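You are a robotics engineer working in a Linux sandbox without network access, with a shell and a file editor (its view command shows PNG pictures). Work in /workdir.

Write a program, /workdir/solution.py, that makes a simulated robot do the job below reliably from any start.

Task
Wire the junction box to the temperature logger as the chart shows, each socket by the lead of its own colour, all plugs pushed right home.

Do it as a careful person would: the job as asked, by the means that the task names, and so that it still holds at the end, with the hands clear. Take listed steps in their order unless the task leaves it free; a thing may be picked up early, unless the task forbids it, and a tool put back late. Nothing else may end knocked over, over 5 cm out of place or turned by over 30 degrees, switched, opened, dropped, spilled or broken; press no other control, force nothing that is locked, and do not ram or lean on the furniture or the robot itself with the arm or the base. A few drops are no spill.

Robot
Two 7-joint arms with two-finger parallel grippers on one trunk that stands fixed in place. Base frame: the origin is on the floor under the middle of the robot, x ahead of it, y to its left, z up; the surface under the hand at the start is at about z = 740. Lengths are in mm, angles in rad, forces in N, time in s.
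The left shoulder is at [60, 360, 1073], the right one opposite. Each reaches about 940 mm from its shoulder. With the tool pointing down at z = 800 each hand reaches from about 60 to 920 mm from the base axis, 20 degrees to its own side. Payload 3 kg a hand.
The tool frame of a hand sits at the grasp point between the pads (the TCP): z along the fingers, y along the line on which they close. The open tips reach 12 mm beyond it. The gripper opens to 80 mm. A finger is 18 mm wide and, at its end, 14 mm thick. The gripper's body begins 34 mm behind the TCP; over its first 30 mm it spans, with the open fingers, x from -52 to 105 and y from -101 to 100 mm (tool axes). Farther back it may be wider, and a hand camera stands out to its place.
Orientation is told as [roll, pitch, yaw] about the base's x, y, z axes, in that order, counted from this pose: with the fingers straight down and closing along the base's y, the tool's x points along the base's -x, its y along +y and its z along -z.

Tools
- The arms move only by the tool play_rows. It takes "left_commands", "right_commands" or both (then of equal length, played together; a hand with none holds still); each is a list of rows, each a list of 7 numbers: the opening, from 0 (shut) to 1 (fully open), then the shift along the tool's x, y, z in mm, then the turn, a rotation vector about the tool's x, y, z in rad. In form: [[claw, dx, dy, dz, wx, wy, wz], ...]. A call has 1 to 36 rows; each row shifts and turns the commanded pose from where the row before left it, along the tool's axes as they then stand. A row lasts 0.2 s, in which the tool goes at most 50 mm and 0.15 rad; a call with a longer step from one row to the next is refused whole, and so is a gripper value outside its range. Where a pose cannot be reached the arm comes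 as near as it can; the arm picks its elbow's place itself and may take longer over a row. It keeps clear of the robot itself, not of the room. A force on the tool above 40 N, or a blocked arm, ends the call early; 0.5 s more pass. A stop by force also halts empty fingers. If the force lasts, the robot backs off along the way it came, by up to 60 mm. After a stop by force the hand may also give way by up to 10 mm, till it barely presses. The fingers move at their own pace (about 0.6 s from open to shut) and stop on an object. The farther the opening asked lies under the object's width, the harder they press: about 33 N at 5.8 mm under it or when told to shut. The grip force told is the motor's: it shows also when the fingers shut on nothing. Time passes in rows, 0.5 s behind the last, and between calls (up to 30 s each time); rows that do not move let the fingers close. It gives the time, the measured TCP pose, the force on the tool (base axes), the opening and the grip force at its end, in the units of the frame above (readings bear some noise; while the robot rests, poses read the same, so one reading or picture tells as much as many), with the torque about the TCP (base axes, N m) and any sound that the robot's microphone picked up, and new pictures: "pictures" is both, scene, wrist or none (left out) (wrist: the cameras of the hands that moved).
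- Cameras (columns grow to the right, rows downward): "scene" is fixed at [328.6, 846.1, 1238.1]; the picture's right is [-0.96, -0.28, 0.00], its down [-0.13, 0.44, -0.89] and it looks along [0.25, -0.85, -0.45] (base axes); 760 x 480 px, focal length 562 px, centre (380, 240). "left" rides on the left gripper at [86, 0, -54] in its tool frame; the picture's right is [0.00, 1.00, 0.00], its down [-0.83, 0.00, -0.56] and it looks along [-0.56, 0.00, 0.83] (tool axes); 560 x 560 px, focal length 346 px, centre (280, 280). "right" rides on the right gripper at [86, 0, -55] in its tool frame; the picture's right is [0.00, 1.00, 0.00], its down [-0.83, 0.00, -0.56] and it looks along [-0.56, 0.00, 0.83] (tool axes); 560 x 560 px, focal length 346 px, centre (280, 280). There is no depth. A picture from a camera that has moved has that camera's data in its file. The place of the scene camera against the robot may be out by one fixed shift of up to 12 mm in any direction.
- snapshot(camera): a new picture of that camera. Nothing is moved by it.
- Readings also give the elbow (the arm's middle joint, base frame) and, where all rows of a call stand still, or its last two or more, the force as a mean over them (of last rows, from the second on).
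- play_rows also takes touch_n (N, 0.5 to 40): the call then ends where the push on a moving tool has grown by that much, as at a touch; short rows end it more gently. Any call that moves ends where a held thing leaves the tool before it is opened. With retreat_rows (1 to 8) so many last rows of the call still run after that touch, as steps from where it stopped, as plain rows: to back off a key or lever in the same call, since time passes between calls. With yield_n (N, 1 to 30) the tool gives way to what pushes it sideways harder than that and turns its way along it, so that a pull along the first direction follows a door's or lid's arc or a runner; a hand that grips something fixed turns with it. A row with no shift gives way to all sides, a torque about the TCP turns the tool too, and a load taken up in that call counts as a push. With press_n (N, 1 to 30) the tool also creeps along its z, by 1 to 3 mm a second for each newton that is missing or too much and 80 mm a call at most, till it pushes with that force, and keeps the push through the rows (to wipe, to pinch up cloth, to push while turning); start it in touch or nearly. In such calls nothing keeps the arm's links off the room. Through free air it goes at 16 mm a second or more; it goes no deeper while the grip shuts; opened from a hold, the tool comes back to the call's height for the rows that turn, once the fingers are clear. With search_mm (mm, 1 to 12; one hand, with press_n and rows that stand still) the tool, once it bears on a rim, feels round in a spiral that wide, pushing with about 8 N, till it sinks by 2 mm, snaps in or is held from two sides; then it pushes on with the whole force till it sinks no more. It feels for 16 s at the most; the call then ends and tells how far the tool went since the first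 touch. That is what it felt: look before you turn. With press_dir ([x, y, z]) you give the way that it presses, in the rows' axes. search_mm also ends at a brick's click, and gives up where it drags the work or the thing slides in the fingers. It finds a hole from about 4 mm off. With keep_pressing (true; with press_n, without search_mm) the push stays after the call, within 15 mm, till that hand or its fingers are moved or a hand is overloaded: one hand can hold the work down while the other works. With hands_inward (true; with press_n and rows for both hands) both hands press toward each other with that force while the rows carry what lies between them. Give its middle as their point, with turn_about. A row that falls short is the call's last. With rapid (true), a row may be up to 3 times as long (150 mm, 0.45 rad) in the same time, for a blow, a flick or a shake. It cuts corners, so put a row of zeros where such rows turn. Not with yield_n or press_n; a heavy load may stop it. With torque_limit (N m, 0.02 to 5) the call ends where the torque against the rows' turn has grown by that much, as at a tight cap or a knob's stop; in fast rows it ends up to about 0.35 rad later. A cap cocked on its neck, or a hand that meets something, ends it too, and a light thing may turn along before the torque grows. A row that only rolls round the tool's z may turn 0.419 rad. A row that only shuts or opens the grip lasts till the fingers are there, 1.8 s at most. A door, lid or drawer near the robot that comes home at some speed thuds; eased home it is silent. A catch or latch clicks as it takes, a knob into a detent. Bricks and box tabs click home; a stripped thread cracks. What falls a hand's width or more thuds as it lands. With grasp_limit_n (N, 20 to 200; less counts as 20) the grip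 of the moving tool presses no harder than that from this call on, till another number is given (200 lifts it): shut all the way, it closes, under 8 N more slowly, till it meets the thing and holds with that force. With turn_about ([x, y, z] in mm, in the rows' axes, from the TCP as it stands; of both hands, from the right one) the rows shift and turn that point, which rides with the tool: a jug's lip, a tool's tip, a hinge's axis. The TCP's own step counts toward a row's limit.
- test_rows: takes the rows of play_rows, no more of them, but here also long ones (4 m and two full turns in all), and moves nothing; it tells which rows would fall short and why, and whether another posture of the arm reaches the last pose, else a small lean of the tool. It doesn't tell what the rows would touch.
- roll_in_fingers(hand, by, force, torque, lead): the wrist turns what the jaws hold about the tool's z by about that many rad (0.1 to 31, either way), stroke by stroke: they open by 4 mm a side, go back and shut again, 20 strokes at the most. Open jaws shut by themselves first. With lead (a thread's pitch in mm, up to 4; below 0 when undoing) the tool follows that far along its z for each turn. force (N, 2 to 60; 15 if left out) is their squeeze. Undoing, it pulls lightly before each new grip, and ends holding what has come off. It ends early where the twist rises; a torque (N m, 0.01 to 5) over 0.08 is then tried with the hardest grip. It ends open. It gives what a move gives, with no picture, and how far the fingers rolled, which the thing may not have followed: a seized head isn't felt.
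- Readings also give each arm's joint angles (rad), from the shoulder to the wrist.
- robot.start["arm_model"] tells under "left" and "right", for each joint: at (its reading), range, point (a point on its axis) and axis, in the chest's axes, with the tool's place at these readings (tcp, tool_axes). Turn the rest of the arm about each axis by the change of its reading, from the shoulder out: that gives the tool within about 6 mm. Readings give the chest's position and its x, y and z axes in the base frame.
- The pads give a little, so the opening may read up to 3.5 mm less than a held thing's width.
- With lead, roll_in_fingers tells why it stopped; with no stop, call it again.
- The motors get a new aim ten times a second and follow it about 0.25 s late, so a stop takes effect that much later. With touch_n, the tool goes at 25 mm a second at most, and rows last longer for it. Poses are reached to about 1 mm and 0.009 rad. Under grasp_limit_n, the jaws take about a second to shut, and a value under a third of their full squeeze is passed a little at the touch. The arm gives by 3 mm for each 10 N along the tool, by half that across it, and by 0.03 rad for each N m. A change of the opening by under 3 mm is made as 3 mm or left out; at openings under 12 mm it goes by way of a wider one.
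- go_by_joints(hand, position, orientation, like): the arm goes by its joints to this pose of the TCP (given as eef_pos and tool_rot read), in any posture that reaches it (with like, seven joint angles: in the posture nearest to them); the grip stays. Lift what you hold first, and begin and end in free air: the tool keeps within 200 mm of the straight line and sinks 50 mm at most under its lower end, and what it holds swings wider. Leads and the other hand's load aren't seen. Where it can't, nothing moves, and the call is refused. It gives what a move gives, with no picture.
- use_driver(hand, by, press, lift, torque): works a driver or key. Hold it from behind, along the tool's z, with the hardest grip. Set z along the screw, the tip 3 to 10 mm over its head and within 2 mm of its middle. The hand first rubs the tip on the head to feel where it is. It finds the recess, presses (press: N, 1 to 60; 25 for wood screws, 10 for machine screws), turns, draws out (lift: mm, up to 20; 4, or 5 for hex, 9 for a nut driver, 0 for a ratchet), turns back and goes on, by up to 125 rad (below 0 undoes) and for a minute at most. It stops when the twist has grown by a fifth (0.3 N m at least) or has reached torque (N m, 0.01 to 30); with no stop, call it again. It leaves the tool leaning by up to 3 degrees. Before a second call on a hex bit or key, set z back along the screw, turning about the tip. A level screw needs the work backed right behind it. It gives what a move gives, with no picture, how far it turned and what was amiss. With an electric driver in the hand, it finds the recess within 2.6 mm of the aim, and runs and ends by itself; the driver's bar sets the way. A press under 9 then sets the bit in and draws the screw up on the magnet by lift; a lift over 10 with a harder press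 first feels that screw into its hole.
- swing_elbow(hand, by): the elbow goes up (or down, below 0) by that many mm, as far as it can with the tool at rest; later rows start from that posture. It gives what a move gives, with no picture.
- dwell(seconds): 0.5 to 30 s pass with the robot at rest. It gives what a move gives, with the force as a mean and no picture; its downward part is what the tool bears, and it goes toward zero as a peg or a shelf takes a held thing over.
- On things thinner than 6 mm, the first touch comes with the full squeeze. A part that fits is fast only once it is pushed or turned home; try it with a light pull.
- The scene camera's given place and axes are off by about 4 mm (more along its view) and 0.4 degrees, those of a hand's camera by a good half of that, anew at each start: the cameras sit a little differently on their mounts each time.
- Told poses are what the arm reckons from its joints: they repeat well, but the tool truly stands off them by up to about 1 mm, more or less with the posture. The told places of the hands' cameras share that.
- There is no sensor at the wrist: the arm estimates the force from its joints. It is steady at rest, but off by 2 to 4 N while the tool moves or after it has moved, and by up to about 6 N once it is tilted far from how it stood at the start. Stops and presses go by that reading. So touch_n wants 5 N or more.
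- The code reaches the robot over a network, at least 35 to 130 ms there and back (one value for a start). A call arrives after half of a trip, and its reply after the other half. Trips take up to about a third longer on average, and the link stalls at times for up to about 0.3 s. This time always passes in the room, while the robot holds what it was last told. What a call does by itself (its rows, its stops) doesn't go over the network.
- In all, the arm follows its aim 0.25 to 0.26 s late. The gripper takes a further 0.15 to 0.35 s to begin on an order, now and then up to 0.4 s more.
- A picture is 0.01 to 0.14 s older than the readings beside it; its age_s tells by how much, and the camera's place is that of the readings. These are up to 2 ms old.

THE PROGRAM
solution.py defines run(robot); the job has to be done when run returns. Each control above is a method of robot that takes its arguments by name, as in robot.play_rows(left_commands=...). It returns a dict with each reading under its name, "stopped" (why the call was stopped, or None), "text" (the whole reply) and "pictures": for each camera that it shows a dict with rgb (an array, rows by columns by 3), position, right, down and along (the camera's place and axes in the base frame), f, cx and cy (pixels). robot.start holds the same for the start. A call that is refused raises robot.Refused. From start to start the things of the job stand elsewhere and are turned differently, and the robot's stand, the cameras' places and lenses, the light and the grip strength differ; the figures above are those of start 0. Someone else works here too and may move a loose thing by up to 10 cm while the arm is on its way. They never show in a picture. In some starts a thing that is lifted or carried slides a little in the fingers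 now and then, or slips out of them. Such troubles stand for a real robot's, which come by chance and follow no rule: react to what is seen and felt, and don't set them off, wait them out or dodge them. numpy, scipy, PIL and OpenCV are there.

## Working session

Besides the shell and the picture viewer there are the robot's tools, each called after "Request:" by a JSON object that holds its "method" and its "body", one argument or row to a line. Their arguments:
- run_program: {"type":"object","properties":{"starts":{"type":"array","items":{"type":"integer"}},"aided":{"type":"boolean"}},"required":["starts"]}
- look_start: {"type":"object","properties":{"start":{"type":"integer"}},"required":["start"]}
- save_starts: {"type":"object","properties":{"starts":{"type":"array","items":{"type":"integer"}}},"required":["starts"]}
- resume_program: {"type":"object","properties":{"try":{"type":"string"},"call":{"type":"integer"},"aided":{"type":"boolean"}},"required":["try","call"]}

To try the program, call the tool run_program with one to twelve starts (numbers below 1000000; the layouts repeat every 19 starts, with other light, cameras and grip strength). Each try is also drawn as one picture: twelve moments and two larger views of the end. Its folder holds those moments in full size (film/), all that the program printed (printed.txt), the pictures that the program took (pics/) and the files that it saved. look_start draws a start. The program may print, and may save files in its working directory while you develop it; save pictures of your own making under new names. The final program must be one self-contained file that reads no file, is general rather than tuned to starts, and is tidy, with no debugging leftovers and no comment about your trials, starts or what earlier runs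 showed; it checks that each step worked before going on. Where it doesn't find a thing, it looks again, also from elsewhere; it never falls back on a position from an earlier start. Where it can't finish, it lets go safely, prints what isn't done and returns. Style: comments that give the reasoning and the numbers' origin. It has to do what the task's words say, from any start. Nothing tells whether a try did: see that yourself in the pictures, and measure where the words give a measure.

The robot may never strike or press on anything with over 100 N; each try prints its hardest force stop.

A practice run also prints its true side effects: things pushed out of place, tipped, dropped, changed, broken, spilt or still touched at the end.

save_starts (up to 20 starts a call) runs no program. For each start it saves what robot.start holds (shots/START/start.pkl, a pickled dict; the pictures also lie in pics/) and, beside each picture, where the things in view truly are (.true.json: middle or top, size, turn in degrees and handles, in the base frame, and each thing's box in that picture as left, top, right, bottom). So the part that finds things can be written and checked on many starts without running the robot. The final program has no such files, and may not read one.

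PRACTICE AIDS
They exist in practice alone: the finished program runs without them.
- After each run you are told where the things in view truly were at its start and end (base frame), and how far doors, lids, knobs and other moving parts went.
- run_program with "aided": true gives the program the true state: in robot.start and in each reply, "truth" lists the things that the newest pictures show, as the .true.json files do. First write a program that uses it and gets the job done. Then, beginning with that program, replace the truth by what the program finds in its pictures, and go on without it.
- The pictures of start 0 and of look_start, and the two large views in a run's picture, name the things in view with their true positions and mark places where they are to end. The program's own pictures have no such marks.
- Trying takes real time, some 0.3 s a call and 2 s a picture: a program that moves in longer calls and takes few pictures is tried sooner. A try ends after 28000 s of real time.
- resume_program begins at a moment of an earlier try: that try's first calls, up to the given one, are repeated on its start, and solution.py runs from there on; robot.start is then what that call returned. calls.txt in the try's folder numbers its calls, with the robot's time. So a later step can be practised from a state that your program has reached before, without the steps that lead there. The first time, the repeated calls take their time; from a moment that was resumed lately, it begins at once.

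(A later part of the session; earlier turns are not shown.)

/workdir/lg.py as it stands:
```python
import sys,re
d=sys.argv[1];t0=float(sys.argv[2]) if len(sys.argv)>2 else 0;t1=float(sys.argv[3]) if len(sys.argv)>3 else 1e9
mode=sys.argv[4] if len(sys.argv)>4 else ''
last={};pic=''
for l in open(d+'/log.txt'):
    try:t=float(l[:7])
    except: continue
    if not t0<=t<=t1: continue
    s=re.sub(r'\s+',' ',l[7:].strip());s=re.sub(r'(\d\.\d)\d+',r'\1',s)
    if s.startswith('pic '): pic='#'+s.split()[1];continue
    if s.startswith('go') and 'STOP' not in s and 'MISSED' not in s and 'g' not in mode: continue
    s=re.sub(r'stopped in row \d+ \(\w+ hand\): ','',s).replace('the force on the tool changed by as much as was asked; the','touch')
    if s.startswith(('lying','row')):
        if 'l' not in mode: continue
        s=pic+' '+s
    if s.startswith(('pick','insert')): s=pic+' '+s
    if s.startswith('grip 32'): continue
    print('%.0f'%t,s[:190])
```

Request:
{"method": "run_program", "body": {
  "starts": [9,8,6,2,4,0],
  "aided": true
}}

```text
start 9: the program ran to its end; ended at 574 s after 338 calls; force stops 0; side effects: none; picture: runs/016_start9/film.png
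truly, at the start (base frame, mm): green probe lead middle [588.0, 43.0, 753.0]; green probe plug middle [588.0, 346.0, 756.0], turned 0.0 degrees; green probe plug middle [588.0, -260.0, 756.0], turned -180.0 degrees; pink probe lead middle [663.0, 43.0, 753.0]; pink probe plug middle [664.0, 346.0, 756.0], turned 0.0 degrees; pink probe plug middle [664.0, -260.0, 756.0], turned -180.0 degrees; orange probe lead middle [511.0, 43.0, 753.0]; orange probe plug middle [512.0, 346.0, 756.0], turned 0.0 degrees; orange probe plug middle [512.0, -260.0, 756.0], turned -180.0 degrees; purple probe lead middle [550.0, 107.0, 753.0]; purple probe plug middle [550.0, 410.0, 756.0], turned 0.0 degrees; purple probe plug middle [550.0, -196.0, 756.0], turned -180.0 degrees; black probe lead middle [626.0, 107.0, 753.0]; black probe plug middle [626.0, 410.0, 756.0], turned 0.0 degrees; black probe plug middle [626.0, -196.0, 756.0], turned -180.0 degrees; junction box middle [752.0, 275.0, 779.0], turned -90.0 degrees
truly, at the end (base frame, mm): green probe lead middle [605.0, 149.0, 759.0]; green probe plug middle [693.0, 385.0, 776.0], turned -90.0 degrees; green probe plug middle [693.0, -25.0, 776.0], turned -90.0 degrees; pink probe lead middle [585.0, 133.0, 760.0]; pink probe plug middle [693.0, 330.0, 776.0], turned -90.0 degrees; pink probe plug middle [693.0, 30.0, 776.0], turned -90.0 degrees; orange probe lead middle [570.0, 63.0, 759.0]; orange probe plug middle [693.0, 275.0, 776.0], turned -90.0 degrees; orange probe plug middle [693.0, -134.0, 776.0], turned -90.0 degrees; purple probe lead middle [549.0, 77.0, 760.0]; purple probe plug middle [693.0, 220.0, 776.0], turned -90.0 degrees; purple probe plug middle [693.0, -80.0, 776.0], turned -90.0 degrees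; black probe lead middle [619.0, -14.0, 759.0]; black probe plug middle [693.0, 165.0, 776.0], turned -90.0 degrees; black probe plug middle [693.0, -245.0, 776.0], turned -90.0 degrees; junction box middle [753.0, 275.0, 779.0], turned -90.0 degrees
All ten plugs are home.
t 573.5 pics 75 connect 20 aside 5 tries 8 snaps 10
 151.4 pick: not seen
faults: 89.8 FAULT drop at 0.41; 114.9 FAULT short 8.3; 143.4 FAULT belief -48 44; 198.9 FAULT short 8.3; 238.6 FAULT drop at 0.95; 314.2 FAULT drop at 0.42; 463.4 FAULT drop at 0.50

start 8: the program ran to its end; ended at 696 s after 402 calls; force stops 0; side effects: none; picture: runs/016_start8/film.png
truly, at the start (base frame, mm): green probe lead middle [688.0, 143.0, 753.0]; green probe plug middle [688.0, 446.0, 756.0], turned 0.0 degrees; green probe plug middle [688.0, -160.0, 756.0], turned -180.0 degrees; pink probe lead middle [763.0, 143.0, 753.0]; pink probe plug middle [764.0, 446.0, 756.0], turned 0.0 degrees; pink probe plug middle [764.0, -160.0, 756.0], turned 180.0 degrees; orange probe lead middle [611.0, 143.0, 753.0]; orange probe plug middle [612.0, 446.0, 756.0], turned 0.0 degrees; orange probe plug middle [612.0, -160.0, 756.0], turned -180.0 degrees; purple probe lead middle [650.0, 207.0, 753.0]; purple probe plug middle [650.0, 510.0, 756.0], turned 0.0 degrees; purple probe plug middle [650.0, -96.0, 756.0], turned -180.0 degrees; black probe lead middle [726.0, 207.0, 753.0]; black probe plug middle [726.0, 510.0, 756.0], turned 0.0 degrees; black probe plug middle [726.0, -96.0, 756.0], turned -180.0 degrees; probe lead kit board middle [747.0, 175.0, 753.0], turned -90.0 degrees
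truly, at the end (base frame, mm): green probe lead middle [690.0, 261.0, 759.0]; green probe plug middle [793.0, 485.0, 776.0], turned -90.0 degrees; green probe plug middle [793.0, 75.0, 776.0], turned -90.0 degrees; pink probe lead middle [689.0, 267.0, 759.0]; pink probe plug middle [674.0, 478.0, 761.0], turned -65.0 degrees; pink probe plug middle [793.0, 130.0, 776.0], turned -90.0 degrees; orange probe lead middle [671.0, 169.0, 761.0]; orange probe plug middle [793.0, 375.0, 776.0], turned -90.0 degrees; orange probe plug middle [793.0, -35.0, 776.0], turned -90.0 degrees; purple probe lead middle [665.0, 199.0, 758.0]; purple probe plug middle [792.0, 320.0, 776.0], turned -91.0 degrees; purple probe plug middle [793.0, 20.0, 776.0], turned -90.0 degrees; black probe lead middle [755.0, 90.0, 759.0]; black probe plug middle [793.0, 265.0, 776.0], turned -90.0 degrees; black probe plug middle [792.0, -145.0, 776.0], turned -90.0 degrees; junction box middle [853.0, 375.0, 779.0], turned -90.0 degrees
Not done: pink is not home in socket 2 of the junction box
t 696.3 pics 92 connect 35 aside 8 tries 7 snaps 7
 516.9 insert: not seen plug
 536.4 insert: not seen plug
 607.2 pick: bad grip, width 0.00 over 0.25
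 622.1 pick: bad grip, width 0.00 over -0.39
 637.9 pick: bad grip, width 0.00 over 0.19
 655.9 pick: bad grip, width 26.80 over 4.86
faults: 89.1 FAULT drop at 0.75; 142.3 FAULT drop at 0.53; 150.0 FAULT belief -13 45; 260.6 FAULT short 12.6; 373.6 FAULT short 11.6; 464.1 FAULT drop at 0.34; 484.3 FAULT drop at 0.71

start 6: the program ran to its end; ended at 599 s after 355 calls; force stops 0; side effects: none; picture: runs/016_start6/film.png
truly, at the start (base frame, mm): green probe lead middle [688.0, 43.0, 753.0]; green probe plug middle [688.0, 346.0, 756.0], turned 0.0 degrees; green probe plug middle [688.0, -260.0, 756.0], turned -180.0 degrees; pink probe lead middle [763.0, 43.0, 753.0]; pink probe plug middle [764.0, 346.0, 756.0], turned 0.0 degrees; pink probe plug middle [764.0, -260.0, 756.0], turned -180.0 degrees; orange probe lead middle [611.0, 43.0, 753.0]; orange probe plug middle [612.0, 346.0, 756.0], turned 0.0 degrees; orange probe plug middle [612.0, -260.0, 756.0], turned -180.0 degrees; purple probe lead middle [650.0, 107.0, 753.0]; purple probe plug middle [650.0, 410.0, 756.0], turned 0.0 degrees; purple probe plug middle [650.0, -196.0, 756.0], turned -180.0 degrees; black probe lead middle [726.0, 107.0, 753.0]; black probe plug middle [726.0, 410.0, 756.0], turned 0.0 degrees; black probe plug middle [726.0, -196.0, 756.0], turned -180.0 degrees; junction box middle [852.0, 275.0, 779.0], turned -90.0 degrees
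truly, at the end (base frame, mm): green probe lead middle [696.0, 151.0, 758.0]; green probe plug middle [793.0, 385.0, 776.0], turned -90.0 degrees; green probe plug middle [793.0, -25.0, 776.0], turned -88.0 degrees; pink probe lead middle [659.0, 152.0, 760.0]; pink probe plug middle [793.0, 330.0, 776.0], turned -90.0 degrees; pink probe plug middle [793.0, 30.0, 776.0], turned -90.0 degrees; orange probe lead middle [672.0, 80.0, 760.0]; orange probe plug middle [793.0, 275.0, 776.0], turned -90.0 degrees; orange probe plug middle [793.0, -134.0, 776.0], turned -90.0 degrees; purple probe lead middle [666.0, 96.0, 759.0]; purple probe plug middle [793.0, 221.0, 776.0], turned -90.0 degrees; purple probe plug middle [793.0, -79.0, 776.0], turned -90.0 degrees; black probe lead middle [700.0, -25.0, 759.0]; black probe plug middle [793.0, 165.0, 776.0], turned -90.0 degrees; black probe plug middle [793.0, -244.0, 776.0], turned -90.0 degrees
All ten plugs are home.
t 599.1 pics 77 connect 21 aside 7 tries 8 snaps 10
 121.4 pick: not seen
faults: 113.5 FAULT belief -2 86; 140.9 FAULT drop at 0.22; 231.8 FAULT drop at 0.48; 341.6 FAULT short 8.2; 476.8 FAULT drop at 0.28; 503.6 FAULT short 8.3

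start 2: the program ran to its end; ended at 748 s after 423 calls; force stops 0; side effects: none; picture: runs/016_start2/film.png
truly, at the start (base frame, mm): green probe lead middle [579.0, 11.0, 753.0]; green probe plug middle [576.0, 314.0, 756.0], turned 1.0 degrees; green probe plug middle [583.0, -292.0, 756.0], turned -179.0 degrees; pink probe lead middle [654.0, 12.0, 753.0]; pink probe plug middle [652.0, 315.0, 756.0], turned 1.0 degrees; pink probe plug middle [659.0, -291.0, 756.0], turned -179.0 degrees; orange probe lead middle [503.0, 10.0, 753.0]; orange probe plug middle [500.0, 313.0, 756.0], turned 1.0 degrees; orange probe plug middle [507.0, -293.0, 756.0], turned -179.0 degrees; purple probe lead middle [540.0, 75.0, 753.0]; purple probe plug middle [537.0, 378.0, 756.0], turned 1.0 degrees; purple probe plug middle [544.0, -228.0, 756.0], turned -179.0 degrees; black probe lead middle [616.0, 76.0, 753.0]; black probe plug middle [613.0, 378.0, 756.0], turned 1.0 degrees; black probe plug middle [620.0, -227.0, 756.0], turned -179.0 degrees; temperature logger middle [745.0, -138.0, 779.0], turned -89.0 degrees
truly, at the end (base frame, mm): green probe lead middle [505.0, 61.0, 754.0]; green probe plug middle [605.0, 226.0, 759.0], turned -64.0 degrees; green probe plug middle [685.0, -56.0, 776.0], turned -87.0 degrees; pink probe lead middle [591.0, 104.0, 761.0]; pink probe plug middle [681.0, 299.0, 776.0], turned -89.0 degrees; pink probe plug middle [684.0, 0.0, 776.0], turned -89.0 degrees; orange probe lead middle [561.0, 45.0, 761.0]; orange probe plug middle [682.0, 244.0, 776.0], turned -89.0 degrees; orange probe plug middle [686.0, -165.0, 776.0], turned -89.0 degrees; purple probe lead middle [566.0, 75.0, 759.0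]; purple probe plug middle [686.0, -110.0, 776.0], turned -89.0 degrees; black probe lead middle [628.0, -49.0, 758.0]; black probe plug middle [683.0, 134.0, 776.0], turned -89.0 degrees; black probe plug middle [688.0, -276.0, 776.0], turned -89.0 degrees; junction box middle [742.0, 245.0, 779.0], turned -89.0 degrees
Not done: green is not home in socket 1 of the junction box
t 747.6 pics 105 connect 23 aside 6 tries 8 snaps 9
 356.2 pick: not seen
faults: 190.5 FAULT drop at 0.28; 267.2 FAULT drop at 0.99; 319.6 FAULT short 8.0; 350.1 FAULT belief -21 -77; 374.2 FAULT drop at 0.41; 501.1 FAULT drop at 0.84

start 4: the program ran to its end; ended at 606 s after 365 calls; force stops 0; side effects: none; picture: runs/016_start4/film.png
truly, at the start (base frame, mm): green probe lead middle [638.0, 93.0, 753.0]; green probe plug middle [638.0, 396.0, 756.0], turned 0.0 degrees; green probe plug middle [638.0, -210.0, 756.0], turned -180.0 degrees; pink probe lead middle [713.0, 93.0, 753.0]; pink probe plug middle [714.0, 396.0, 756.0], turned 0.0 degrees; pink probe plug middle [714.0, -210.0, 756.0], turned 180.0 degrees; orange probe lead middle [561.0, 93.0, 753.0]; orange probe plug middle [562.0, 396.0, 756.0], turned 0.0 degrees; orange probe plug middle [562.0, -210.0, 756.0], turned -180.0 degrees; purple probe lead middle [600.0, 157.0, 753.0]; purple probe plug middle [600.0, 460.0, 756.0], turned 0.0 degrees; purple probe plug middle [600.0, -146.0, 756.0], turned -180.0 degrees; black probe lead middle [676.0, 157.0, 753.0]; black probe plug middle [676.0, 460.0, 756.0], turned 0.0 degrees; black probe plug middle [676.0, -146.0, 756.0], turned -180.0 degrees; temperature logger middle [802.0, -58.0, 779.0], turned -90.0 degrees
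truly, at the end (base frame, mm): green probe lead middle [631.0, 212.0, 760.0]; green probe plug middle [743.0, 435.0, 776.0], turned -90.0 degrees; green probe plug middle [743.0, 25.0, 776.0], turned -90.0 degrees; pink probe lead middle [638.0, 185.0, 761.0]; pink probe plug middle [743.0, 381.0, 776.0], turned -92.0 degrees; pink probe plug middle [743.0, 80.0, 776.0], turned -90.0 degrees; orange probe lead middle [620.0, 118.0, 761.0]; orange probe plug middle [743.0, 325.0, 776.0], turned -90.0 degrees; orange probe plug middle [743.0, -85.0, 776.0], turned -90.0 degrees; purple probe lead middle [630.0, 148.0, 759.0]; purple probe plug middle [743.0, 270.0, 776.0], turned -90.0 degrees; purple probe plug middle [743.0, -30.0, 776.0], turned -90.0 degrees; black probe lead middle [666.0, 30.0, 758.0]; black probe plug middle [743.0, 215.0, 776.0], turned -90.0 degrees; black probe plug middle [743.0, -194.0, 776.0], turned -91.0 degrees; junction box middle [803.0, 325.0, 779.0], turned -90.0 degrees
All ten plugs are home.
t 605.8 pics 80 connect 22 aside 6 tries 8 snaps 10
  55.7 pick: not seen
faults: 44.2 FAULT belief -28 -49; 101.6 FAULT drop at 0.98; 175.1 FAULT short 8.4; 297.1 FAULT short 7.9; 436.1 FAULT drop at 0.73; 481.6 FAULT drop at 0.76; 533.6 FAULT drop at 0.61

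start 0: the program ran to its end; ended at 507 s after 302 calls; force stops 0; side effects: none; picture: runs/016_start0/film.png
truly, at the start (base frame, mm): green probe lead middle [576.0, 34.0, 753.0]; green probe plug middle [578.0, 337.0, 756.0], turned 0.0 degrees; green probe plug middle [575.0, -269.0, 756.0], turned 180.0 degrees; pink probe lead middle [651.0, 34.0, 753.0]; pink probe plug middle [654.0, 337.0, 756.0], turned 0.0 degrees; pink probe plug middle [651.0, -269.0, 756.0], turned 180.0 degrees; orange probe lead middle [500.0, 34.0, 753.0]; orange probe plug middle [502.0, 337.0, 756.0], turned 0.0 degrees; orange probe plug middle [499.0, -269.0, 756.0], turned 180.0 degrees; purple probe lead middle [538.0, 98.0, 753.0]; purple probe plug middle [540.0, 401.0, 756.0], turned 0.0 degrees; purple probe plug middle [537.0, -205.0, 756.0], turned 180.0 degrees; black probe lead middle [614.0, 98.0, 753.0]; black probe plug middle [616.0, 401.0, 756.0], turned 0.0 degrees; black probe plug middle [613.0, -205.0, 756.0], turned 180.0 degrees; junction box middle [741.0, 265.0, 779.0], turned -90.0 degrees
truly, at the end (base frame, mm): green probe lead middle [573.0, 146.0, 761.0]; green probe plug middle [683.0, 375.0, 776.0], turned -90.0 degrees; green probe plug middle [681.0, -34.0, 776.0], turned -90.0 degrees; pink probe lead middle [578.0, 140.0, 760.0]; pink probe plug middle [682.0, 321.0, 776.0], turned -90.0 degrees; pink probe plug middle [681.0, 20.0, 776.0], turned -90.0 degrees; orange probe lead middle [558.0, 59.0, 761.0]; orange probe plug middle [680.0, -144.0, 776.0], turned -90.0 degrees; purple probe lead middle [566.0, 90.0, 759.0]; purple probe plug middle [681.0, -89.0, 776.0], turned -90.0 degrees; black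 probe lead middle [594.0, -27.0, 758.0]; black probe plug middle [682.0, 155.0, 776.0], turned -91.0 degrees; black probe plug middle [680.0, -254.0, 776.0], turned -90.0 degrees; junction box middle [742.0, 265.0, 779.0], turned -90.0 degrees
All ten plugs are home.
t 507.1 pics 69 connect 17 aside 4 tries 8 snaps 9
  81.3 pick: not seen
faults: 72.8 FAULT belief -26 79; 177.8 FAULT drop at 0.59; 203.6 FAULT short 7.6; 250.1 FAULT drop at 0.68; 464.3 FAULT drop at 0.46; 491.4 FAULT short 11.4
```

```bash
cd /workdir && python3 lg.py runs/016_start8 80 150 | cut -c1-170; echo ...; python3 lg.py runs/016_start8 455 700 | cut -c1-170
```

```text
82 #12 pick: seen [707.7 117.5 764.6] 0.7 tilt [-1.8 0.2] expected [710.7 119.0 763. ] 0.9
86 grip 0 24.2 [-0.5 1.3 0.2] [-0.4, 1.2, 0.0]
89 FAULT drop at 0.7
89 grip 0 0.0 [-0.8 -0.6 -0.6] [-0.8, -0.8, -0.5]
96 == connect pink logger 0 try 2
96 direct left 0
101 #14 pick: seen [737.9 119.7 766.3] 27.2 tilt [-7.1 3.4] expected [740.0 122.2 763. ] 27.0
104 grip 0 24.2 [ 0.5 0.4 -1.3] [0.7, 0.3, -1.2]
109 #15 insert: held [-8.3 -1.3 0.9] [-0.0 6.5 -0.4] holes 0.9 socket [807.1 128.1 775.4] [ 0.0 -0.6 0.4]
110 #16 insert: held [-8.4 -1.5 1.4] [-0.2 6.5 -0.5] holes 0.9 socket [807.6 128.1 775.0] [ 0.5 -0.6 0.0]
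113 push 5.0 depth 3.6 [-3.9 2.3 -0.2]
115 push 15.5 depth 13.2 [-8. 1.3 0.3] SNAP
116 home +0.0 [-24.2 4.9 6.3]
126 == connect pink junction box 1 try 0
126 move aside left [764.1 439.8 769.9 109.8 0. -13. ] to [668.7 371.4 763. ] -0.2
134 #19 pick: seen [766.2 443.6 762.9] 109.5 tilt [-0.1 0.0] expected [765.4 443.5 763. ] 109.8
138 grip 0 24.7 [ 0.1 2.3 -1.3] [0.1, 2.1, -1.3]
142 FAULT drop at 0.5
142 grip 0 0.0 [-0.6 -0.1 -1.2] [-0.6, -0.1, -1.2]
150 FAULT belief -13 45
150 == connect pink junction box 1 try 1
150 == connect pink junction box 1 try 2
150 == connect pink junction box 1 try 3
150 == connect black junction box 4 try 0
150 move aside left [712.6 548.5 766.4 90.3 0. -5.7] to [707.5 306.7 763. ] -0.1
...
457 #61 pick: seen [612.1 441.2 762.8] 88.3 tilt [-0.1 0.0] expected [611.6 441.3 763. ] 88.8
460 grip 0 24.2 [-0.8 1. 0.7] [-0.8, 1.1, 0.5]
464 FAULT drop at 0.3
464 grip 0 0.0 [ 0.2 0.5 -0.9] [0.1, 0.4, -0.9]
472 == connect orange junction box 2 try 1
472 direct left 0
477 #63 pick: seen [660.4 426.7 762.8] 61.9 tilt [-0.6 0.4] expected [659.8 426.8 763. ] 61.6
480 go left STOP touch c [656.9 418.8 766.5 61.7 -0. -0.2] miss [0. 0. 0. 0. 0. 0.] F [-0.5 1.3 0.9] w 32.2 str 521 q7 64
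480 grip 0 24.2 [0.7 1. 2.2] [0.0, 1.2, 1.8]
484 FAULT drop at 0.7
484 grip 0 0.0 [-0.2 1.9 -1.5] [-0.1, 1.8, -1.5]
491 == connect orange junction box 2 try 2
491 == connect orange junction box 2 try 3
491 == connect orange junction box 2 try 4
491 == connect orange junction box 2 try 5
491 == connect orange junction box 2 try 6
491 == connect orange junction box 2 try 7
491 == connect pink junction box 1 try 4
491 direct left 0
500 #65 pick: not seen
503 == connect pink junction box 1 try 5
503 direct left 0
507 #67 pick: seen [717.9 405. 761.6] -46.7 tilt [-12.1 6.1] expected [716.9 406.4 763. ] -36.8
512 go left STOP touch c [710.1 411.1 768.7 -46.9 -0.0 6.0] miss [0. 0. 0. 0. 0. 0.] F [ 2.2 0.2 -0.1] w 31.7 str 558 q7 -27
512 grip 0 24.2 [2.1 0.4 0. ] [2.1, 0.3, -0.0]
517 #68 insert: not seen plug
525 == connect pink junction box 1 try 6
525 direct left 0
529 #70 pick: seen [741.8 429.1 763.7] -5.3 tilt [-0.0 0.1] expected [742.2 429.6 763. ] -5.7
533 grip 0 24.2 [1.2 2. 0.3] [1.1, 2.0, 0.4]
536 #71 insert: not seen plug
544 == connect pink junction box 1 try 7
544 move aside left [746.0 430.8 764.1 -1.6 0. 1.2] to [673.2 447.2 763. ] -0.2
549 #73 pick: seen [742.8 430.6 763.4] 178.3 tilt [-0.0 -0.4] expected [743.0 431.0 763. ] 178.3
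553 grip 0 25.0 [ 1.3 0.4 -0.5] [1.2, 0.5, -0.4]
574 == connect pink junction box 1 try 8
599 direct left 0
603 #80 pick: seen [670.2 476.3 767.9 ] 22.4 tilt [ 0.0 -26.0] expected [671.6 476.7 763. ] 22.3
607 grip 0 0.0 [0.6 1.6 0.6] [0.6, 1.6, 0.6]
607 #80 pick: bad grip, width 0.0 over 0.2
614 == connect pink junction box 1 try 9
614 direct left 0
618 #82 pick: seen [670.1 476. 767.8] 22.5 tilt [ -0.2 -25.9] expected [671.3 478.9 763. ] 22.5
622 grip 0 0.0 [0.9 0.6 0.5] [1.0, 0.6, 0.4]
622 #82 pick: bad grip, width 0.0 over -0.3
629 == connect pink junction box 1 try 10
629 direct left 0
634 #84 pick: seen [669.8 476.3 767.3] 22.6 tilt [ -0.0 -25.8] expected [671.6 478.6 763. ] 22.8
638 grip 0 0.0 [0.7 0.9 0.3] [0.7, 0.8, 0.3]
638 #84 pick: bad grip, width 0.0 over 0.1
644 == connect pink junction box 1 try 11
644 move aside left [674.3 479.7 763.5 23.1 0. 0. ] to [717.2 419.2 763. ] -0.2
650 #86 pick: seen [670.1 476.4 767.8] 22.8 tilt [ -0.0 -25.8] expected [671.5 478.5 763. ] 23.1
653 grip 0 26.8 [1.3 1.8 0. ] [0.9, 1.7, 0.4]
656 grip 0 26.8 [ 1.6 1.9 -1.1] [1.5, 2.0, -1.0]
656 #86 pick: bad grip, width 26.8 over 4.8
662 == connect orange junction box 2 try 8
662 direct left 0
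666 #88 pick: seen [707.8 347.5 762.5] 3.6 tilt [0.3 0.1] expected [706.7 348.0 763. ] 3.4
670 grip 0 24.2 [-0.1 1.6 6.6] [-0.4, 1.9, 6.1]
674 #89 insert: held [-9.6 -1.5 3.3] [ 0.5 0.4 -0.9] holes 0.9 socket [807.5 373.4 775.4] [ 0.8 -0.3 0.4]
675 #90 insert: held [-9.6 -1.6 3.5] [ 0.5 0.4 -0.7] holes 0.9 socket [808.4 373.3 775.2] [ 1.7 -0.4 0.2]
678 push 5.0 depth 4.6 [-2.2 -0.4 0.3]
680 push 15.5 depth 13.2 [-6.9 0.6 2.2] SNAP
680 home +0.1 [-21.2 1.1 5.5]
```

```bash
cd /workdir && python3 lg.py runs/016_start2 480 600 l | cut -c1-200; cat show.py
```

```text
480 push 15.5 depth 12.0 [-10.2 -5.3 4.5] SNAP
481 home +0.0 [-15.1 -5.4 5.6]
487 #63 row logger [699.5 -1.0 775. ] 0.7 {0: ('pink', -0.1), 1: ('green', 0.4), 2: ('purple', 0.0), 5: ('black', -0.1)}
487 #63 lying orange 508,-290/-89
487 == connect orange logger 3 try 0
487 direct right 0
493 #64 pick: seen [ 506.7 -291.0 762.3] -89.0 tilt [-0.0 0.0] expected [ 507.9 -290.2 763. ] -89.1
496 grip 0 24.2 [ 0.9 -0.2 -0.1] [0.9, -0.2, -0.1]
501 FAULT drop at 0.8
501 grip 0 0.0 [-0.6 -0.8 0. ] [-0.5, -0.8, -0.0]
507 #65 row logger [699.1 -0.8 775. ] 0.7 {0: ('pink', -0.1), 1: ('green', 0.4), 2: ('purple', -0.1), 5: ('black', -0.1)}
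507 #65 lying orange 627,-194/-14
507 == connect orange logger 3 try 1
507 direct right 0
511 #66 pick: seen [ 626.8 -195.1 762.3] -13.7 tilt [-1.6 0.3] expected [ 626.8 -194.0 763. ] -13.7
514 grip 0 24.4 [-1.5 -2.1 -0.1] [-1.4, -2.1, -0.1]
519 #67 insert: held [-3.9 -1.1 0.6] [ 0.2 2.4 -0.1] holes 0.9 socket [ 701.5 -166.3 774.7] [ 0.3 -0.5 -0.2]
520 #68 insert: held [-3.9 -0.7 0.1 ] [0.2 2.4 0.0] holes 0.9 socket [ 703.0 -166.6 774.3] [ 1.8 -0.7 -0.6]
523 push 5.0 depth 3.3 [-4.5 -0.7 0.4]
524 push 15.5 depth 12.8 [-6. 0.6 2.5] SNAP
526 home +0.2 [-13.3 -1.2 5. ]
531 #69 row logger [699.4 -1.1 775. ] 0.7 {0: ('pink', -0.1), 1: ('green', 0.4), 2: ('purple', -0.0), 3: ('orange', -0.0), 5: ('black', -0.1)}
531 #69 lying
538 #70 row junction box [694.4 353.2 775. ] 0.6 {1: ('pink', -0.1), 3: ('purple', 0.1), 4: ('black', -0.0)}
538 #70 lying orange 500,309/91; green 590,231/17
538 == connect orange junction box 2 try 0
538 direct left 0
544 #71 pick: seen [499.2 309.5 762.3] 90.7 tilt [0.0 0.4] expected [499.8 308.7 763. ] 91.0
548 grip 0 24.4 [-0.1 -1.2 -0.7] [0.0, -1.2, -0.5]
554 #72 insert: held [-4.3 -0.7 1.1] [-0.9 -0.0 0.1] holes 0.9 socket [696.8 243.7 774.3] [ 1.0 0.4 -0.6]
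555 #73 insert: held [-4.5 -0.8 0.8] [-0.8 -0.1 0.0] holes 0.9 socket [697.1 243.8 774.2 ] [ 1.4 0.6 -0.8 ]
558 push 5.0 depth 3.5 [-4.9 0.8 0. ]
560 push 15.5 depth 12.7 [-9.3 2. 2.1] SNAP
561 home +1.2 [-16.1 1.8 3.8]
566 #74 row junction box [694.2 353.6 775. ] 0.6 {1: ('pink', -0.2), 2: ('orange', 0.3), 3: ('purple', 0.1), 4: ('black', -0.0)}
566 #74 lying
566 == connect green junction box 0 try 4
570 #75 row junction box [694.8 353.7 775. ] 0.6 {1: ('pink', -0.1), 2: ('orange', -0.1), 3: ('purple', 0.1), 4: ('black', -0.0)}
570 #75 lying black 938,223/172
575 #76 row logger [699.0 -1.2 775. ] 0.6 {0: ('pink', -0.1), 1: ('green', 0.5), 2: ('purple', 0.1), 3: ('orange', -0.1), 5: ('black', -0.0)}
575 #76 lying
579 #77 lying
586 #78 lying
591 #79 lying black 940,169/-38
595 #80 row junction box [693.7 353.4 775. ] 0.6 {1: ('pink', -0.0), 2: ('orange', 0.1), 3: ('purple', 0.1), 4: ('black', -0.1)}
595 #80 lying
600 #81 row logger [698.0 -1.4 775. ] 0.7 {0: ('pink', -0.1), 1: ('green', 0.5), 2: ('purple', 0.0), 3: ('orange', -0.1), 5: ('black', 0.1)}
600 #81 lying
import sys,pickle,cv2,numpy as np
d=sys.argv[1]; ns=[int(a) for a in sys.argv[2].split(',')]; out=sys.argv[3] if len(sys.argv)>3 else 'show.png'
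cols=int(sys.argv[4]) if len(sys.argv)>4 else 3
ims=[]
for n in ns:
    p=pickle.load(open(f'{d}/p{n:03d}.pkl','rb')); im=cv2.imdecode(p['rgb'],1)[...,::-1].copy()
    cv2.putText(im,f'#{n} {p["side"]}',(5,20),0,0.6,(0,255,255),2); ims.append(im)
while len(ims)%cols: ims.append(np.zeros_like(ims[0]))
cv2.imwrite(out,np.vstack([np.hstack(ims[i:i+cols]) for i in range(0,len(ims),cols)]))
```

```bash
cd /workdir && python3 show.py runs/016_start8 20,68,71,73,74,80 show.png; python3 show.py runs/016_start2 70,74,75,80,79,78 show2.png; python3 lg.py runs/016_start2 345 440 l | cut -c1-170;  python3 lg.py runs/016_start8 553 575 g | cut -c1-170
```

```text
350 #46 row junction box [694.3 353.0 775. ] 0.6 {1: ('pink', -0.1), 4: ('black', -0.0)}
350 #46 lying orange 500,309/91; purple 537,373/91; green 574,339/95
350 FAULT belief -21 -77
350 == connect green junction box 0 try 0
350 direct left 0
356 #47 pick: not seen
360 #48 row junction box [694.2 353.0 775. ] 0.7 {1: ('pink', -0.2), 4: ('black', 0.0)}
360 #48 lying orange 500,309/91; green 575,339/95; purple 537,373/91; pink 697,-14/2
360 == connect green junction box 0 try 1
360 direct left 0
367 #49 pick: seen [574.0 339.2 762.3 ] 94.4 tilt [ 0.0 -0.5] expected [574.5 338.6 763. ] 95.1
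370 grip 0 24.2 [-1.2 -0.2 0. ] [-1.2, -0.2, -0.1]
374 FAULT drop at 0.4
374 grip 0 0.0 [ 1.1 1.2 -0.9] [1.0, 1.2, -0.8]
382 #50 row junction box [694.2 353.4 775. ] 0.6 {1: ('pink', -0.1), 4: ('black', -0.0)}
382 #50 lying orange 500,309/90; green 600,353/66; purple 537,373/90
382 == connect green junction box 0 try 2
382 move aside left [595.6 343.2 765.3 66.1 12. -0.5 ] to [616.2 242.2 763. ] 0.6
389 #51 pick: seen [599.7 353.4 762.9] 65.5 tilt [0.0 0.3] expected [599.8 352.6 763. ] 66.1
392 grip 0 24.2 [ 0.8 -0.3 0.4] [0.8, -0.2, 0.2]
405 #52 row junction box [694.1 353.3 775. ] 0.6 {1: ('pink', -0.1), 4: ('black', 0.0)}
405 #52 lying orange 500,309/91; purple 537,373/91; green 618,242/-3
405 == connect green junction box 0 try 3
405 move aside left [608.7 242.6 763.5 -3.4 0. 0. ] to [568.1 242.2 763. ] 0.6
409 #53 pick: seen [617.7 242.1 763.1] -3.7 tilt [-1.8 -0.2] expected [617.7 242.1 763. ] -3.4
413 go left STOP touch c [608.5 242.6 766. -3.5 -0.2 -0.1] miss [0. 0. 0. 0. 0. 0.] F [-0.6 0.5 0.9] w 32.3 str 484 q7 33
413 grip 0 24.2 [-0.3 0.4 0.1] [-0.4, 0.5, 0.3]
424 #54 row junction box [694.1 353.6 775. ] 0.6 {1: ('pink', -0.0), 4: ('black', 0.1)}
424 #54 lying orange 500,309/91; green 567,241/-1; purple 537,373/91
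424 == connect purple junction box 3 try 0
424 direct left 0
430 #55 pick: seen [536.5 373.8 762.8 ] 90.4 tilt [ 0.4 -0.1] expected [536.9 373.4 763. ] 90.8
433 grip 0 24.2 [ 0.3 1. -0.2] [0.2, 1.0, -0.3]
440 #56 insert: held [-3.1 -0.7 0.4 ] [-0.4 0.1 0.1] holes 0.9 socket [697.6 188.6 774.3] [ 1.5 0. -0.6]
553 go left [746.1 429.5 767.1 -1.6 0. 7.2] miss [-0.2 0.5 -0.1 0.1 -0.1 -0.0] F [ 1.2 0.5 -0.7] w 31.7 str 607 q7 10
553 grip 0 25.0 [ 1.3 0.4 -0.5] [1.2, 0.5, -0.4]
561 go left [ 670.6 447.7 804.4 -180.0 0. 7.6] miss [-0.1 0.1 -0.4 0.2 -0.1 -0. ] F [ 1.8 -0.1 -0.3] w 24.7 str 537 q7 -162
562 go left [ 670.5 447.7 783.3 -180.0 -0.0 7.6] miss [-0.2 0.2 -1.1 -0.1 0.1 -0. ] F [-0.5 0.2 -0.1] w 24.7 str 540 q7 -162
564 go left [ 670.5 447.7 767.3 -180.0 -0.0 7.6] miss [-0.0 0.7 -0.3 -0.1 0.1 -0. ] F [ 0.5 -0.3 0.1] w 24.7 str 542 q7 -162
567 go left [ 670.5 447.7 807.3 -180.0 -0.0 7.6] miss [-0.2 1.0 -1.3 -0.1 0.1 -0. ] F [0.3 1.9 0. ] w 31.7 str 537 q7 -163
574 go left [681.9 373.8 975. 0. 0. 0. ] miss [ 0.2 0.5 -0.5 0.1 -0.2 0.1] F [-0.2 0.8 -0.2] w 79.8 str 545 q7 8
574 == connect pink junction box 1 try 8
```

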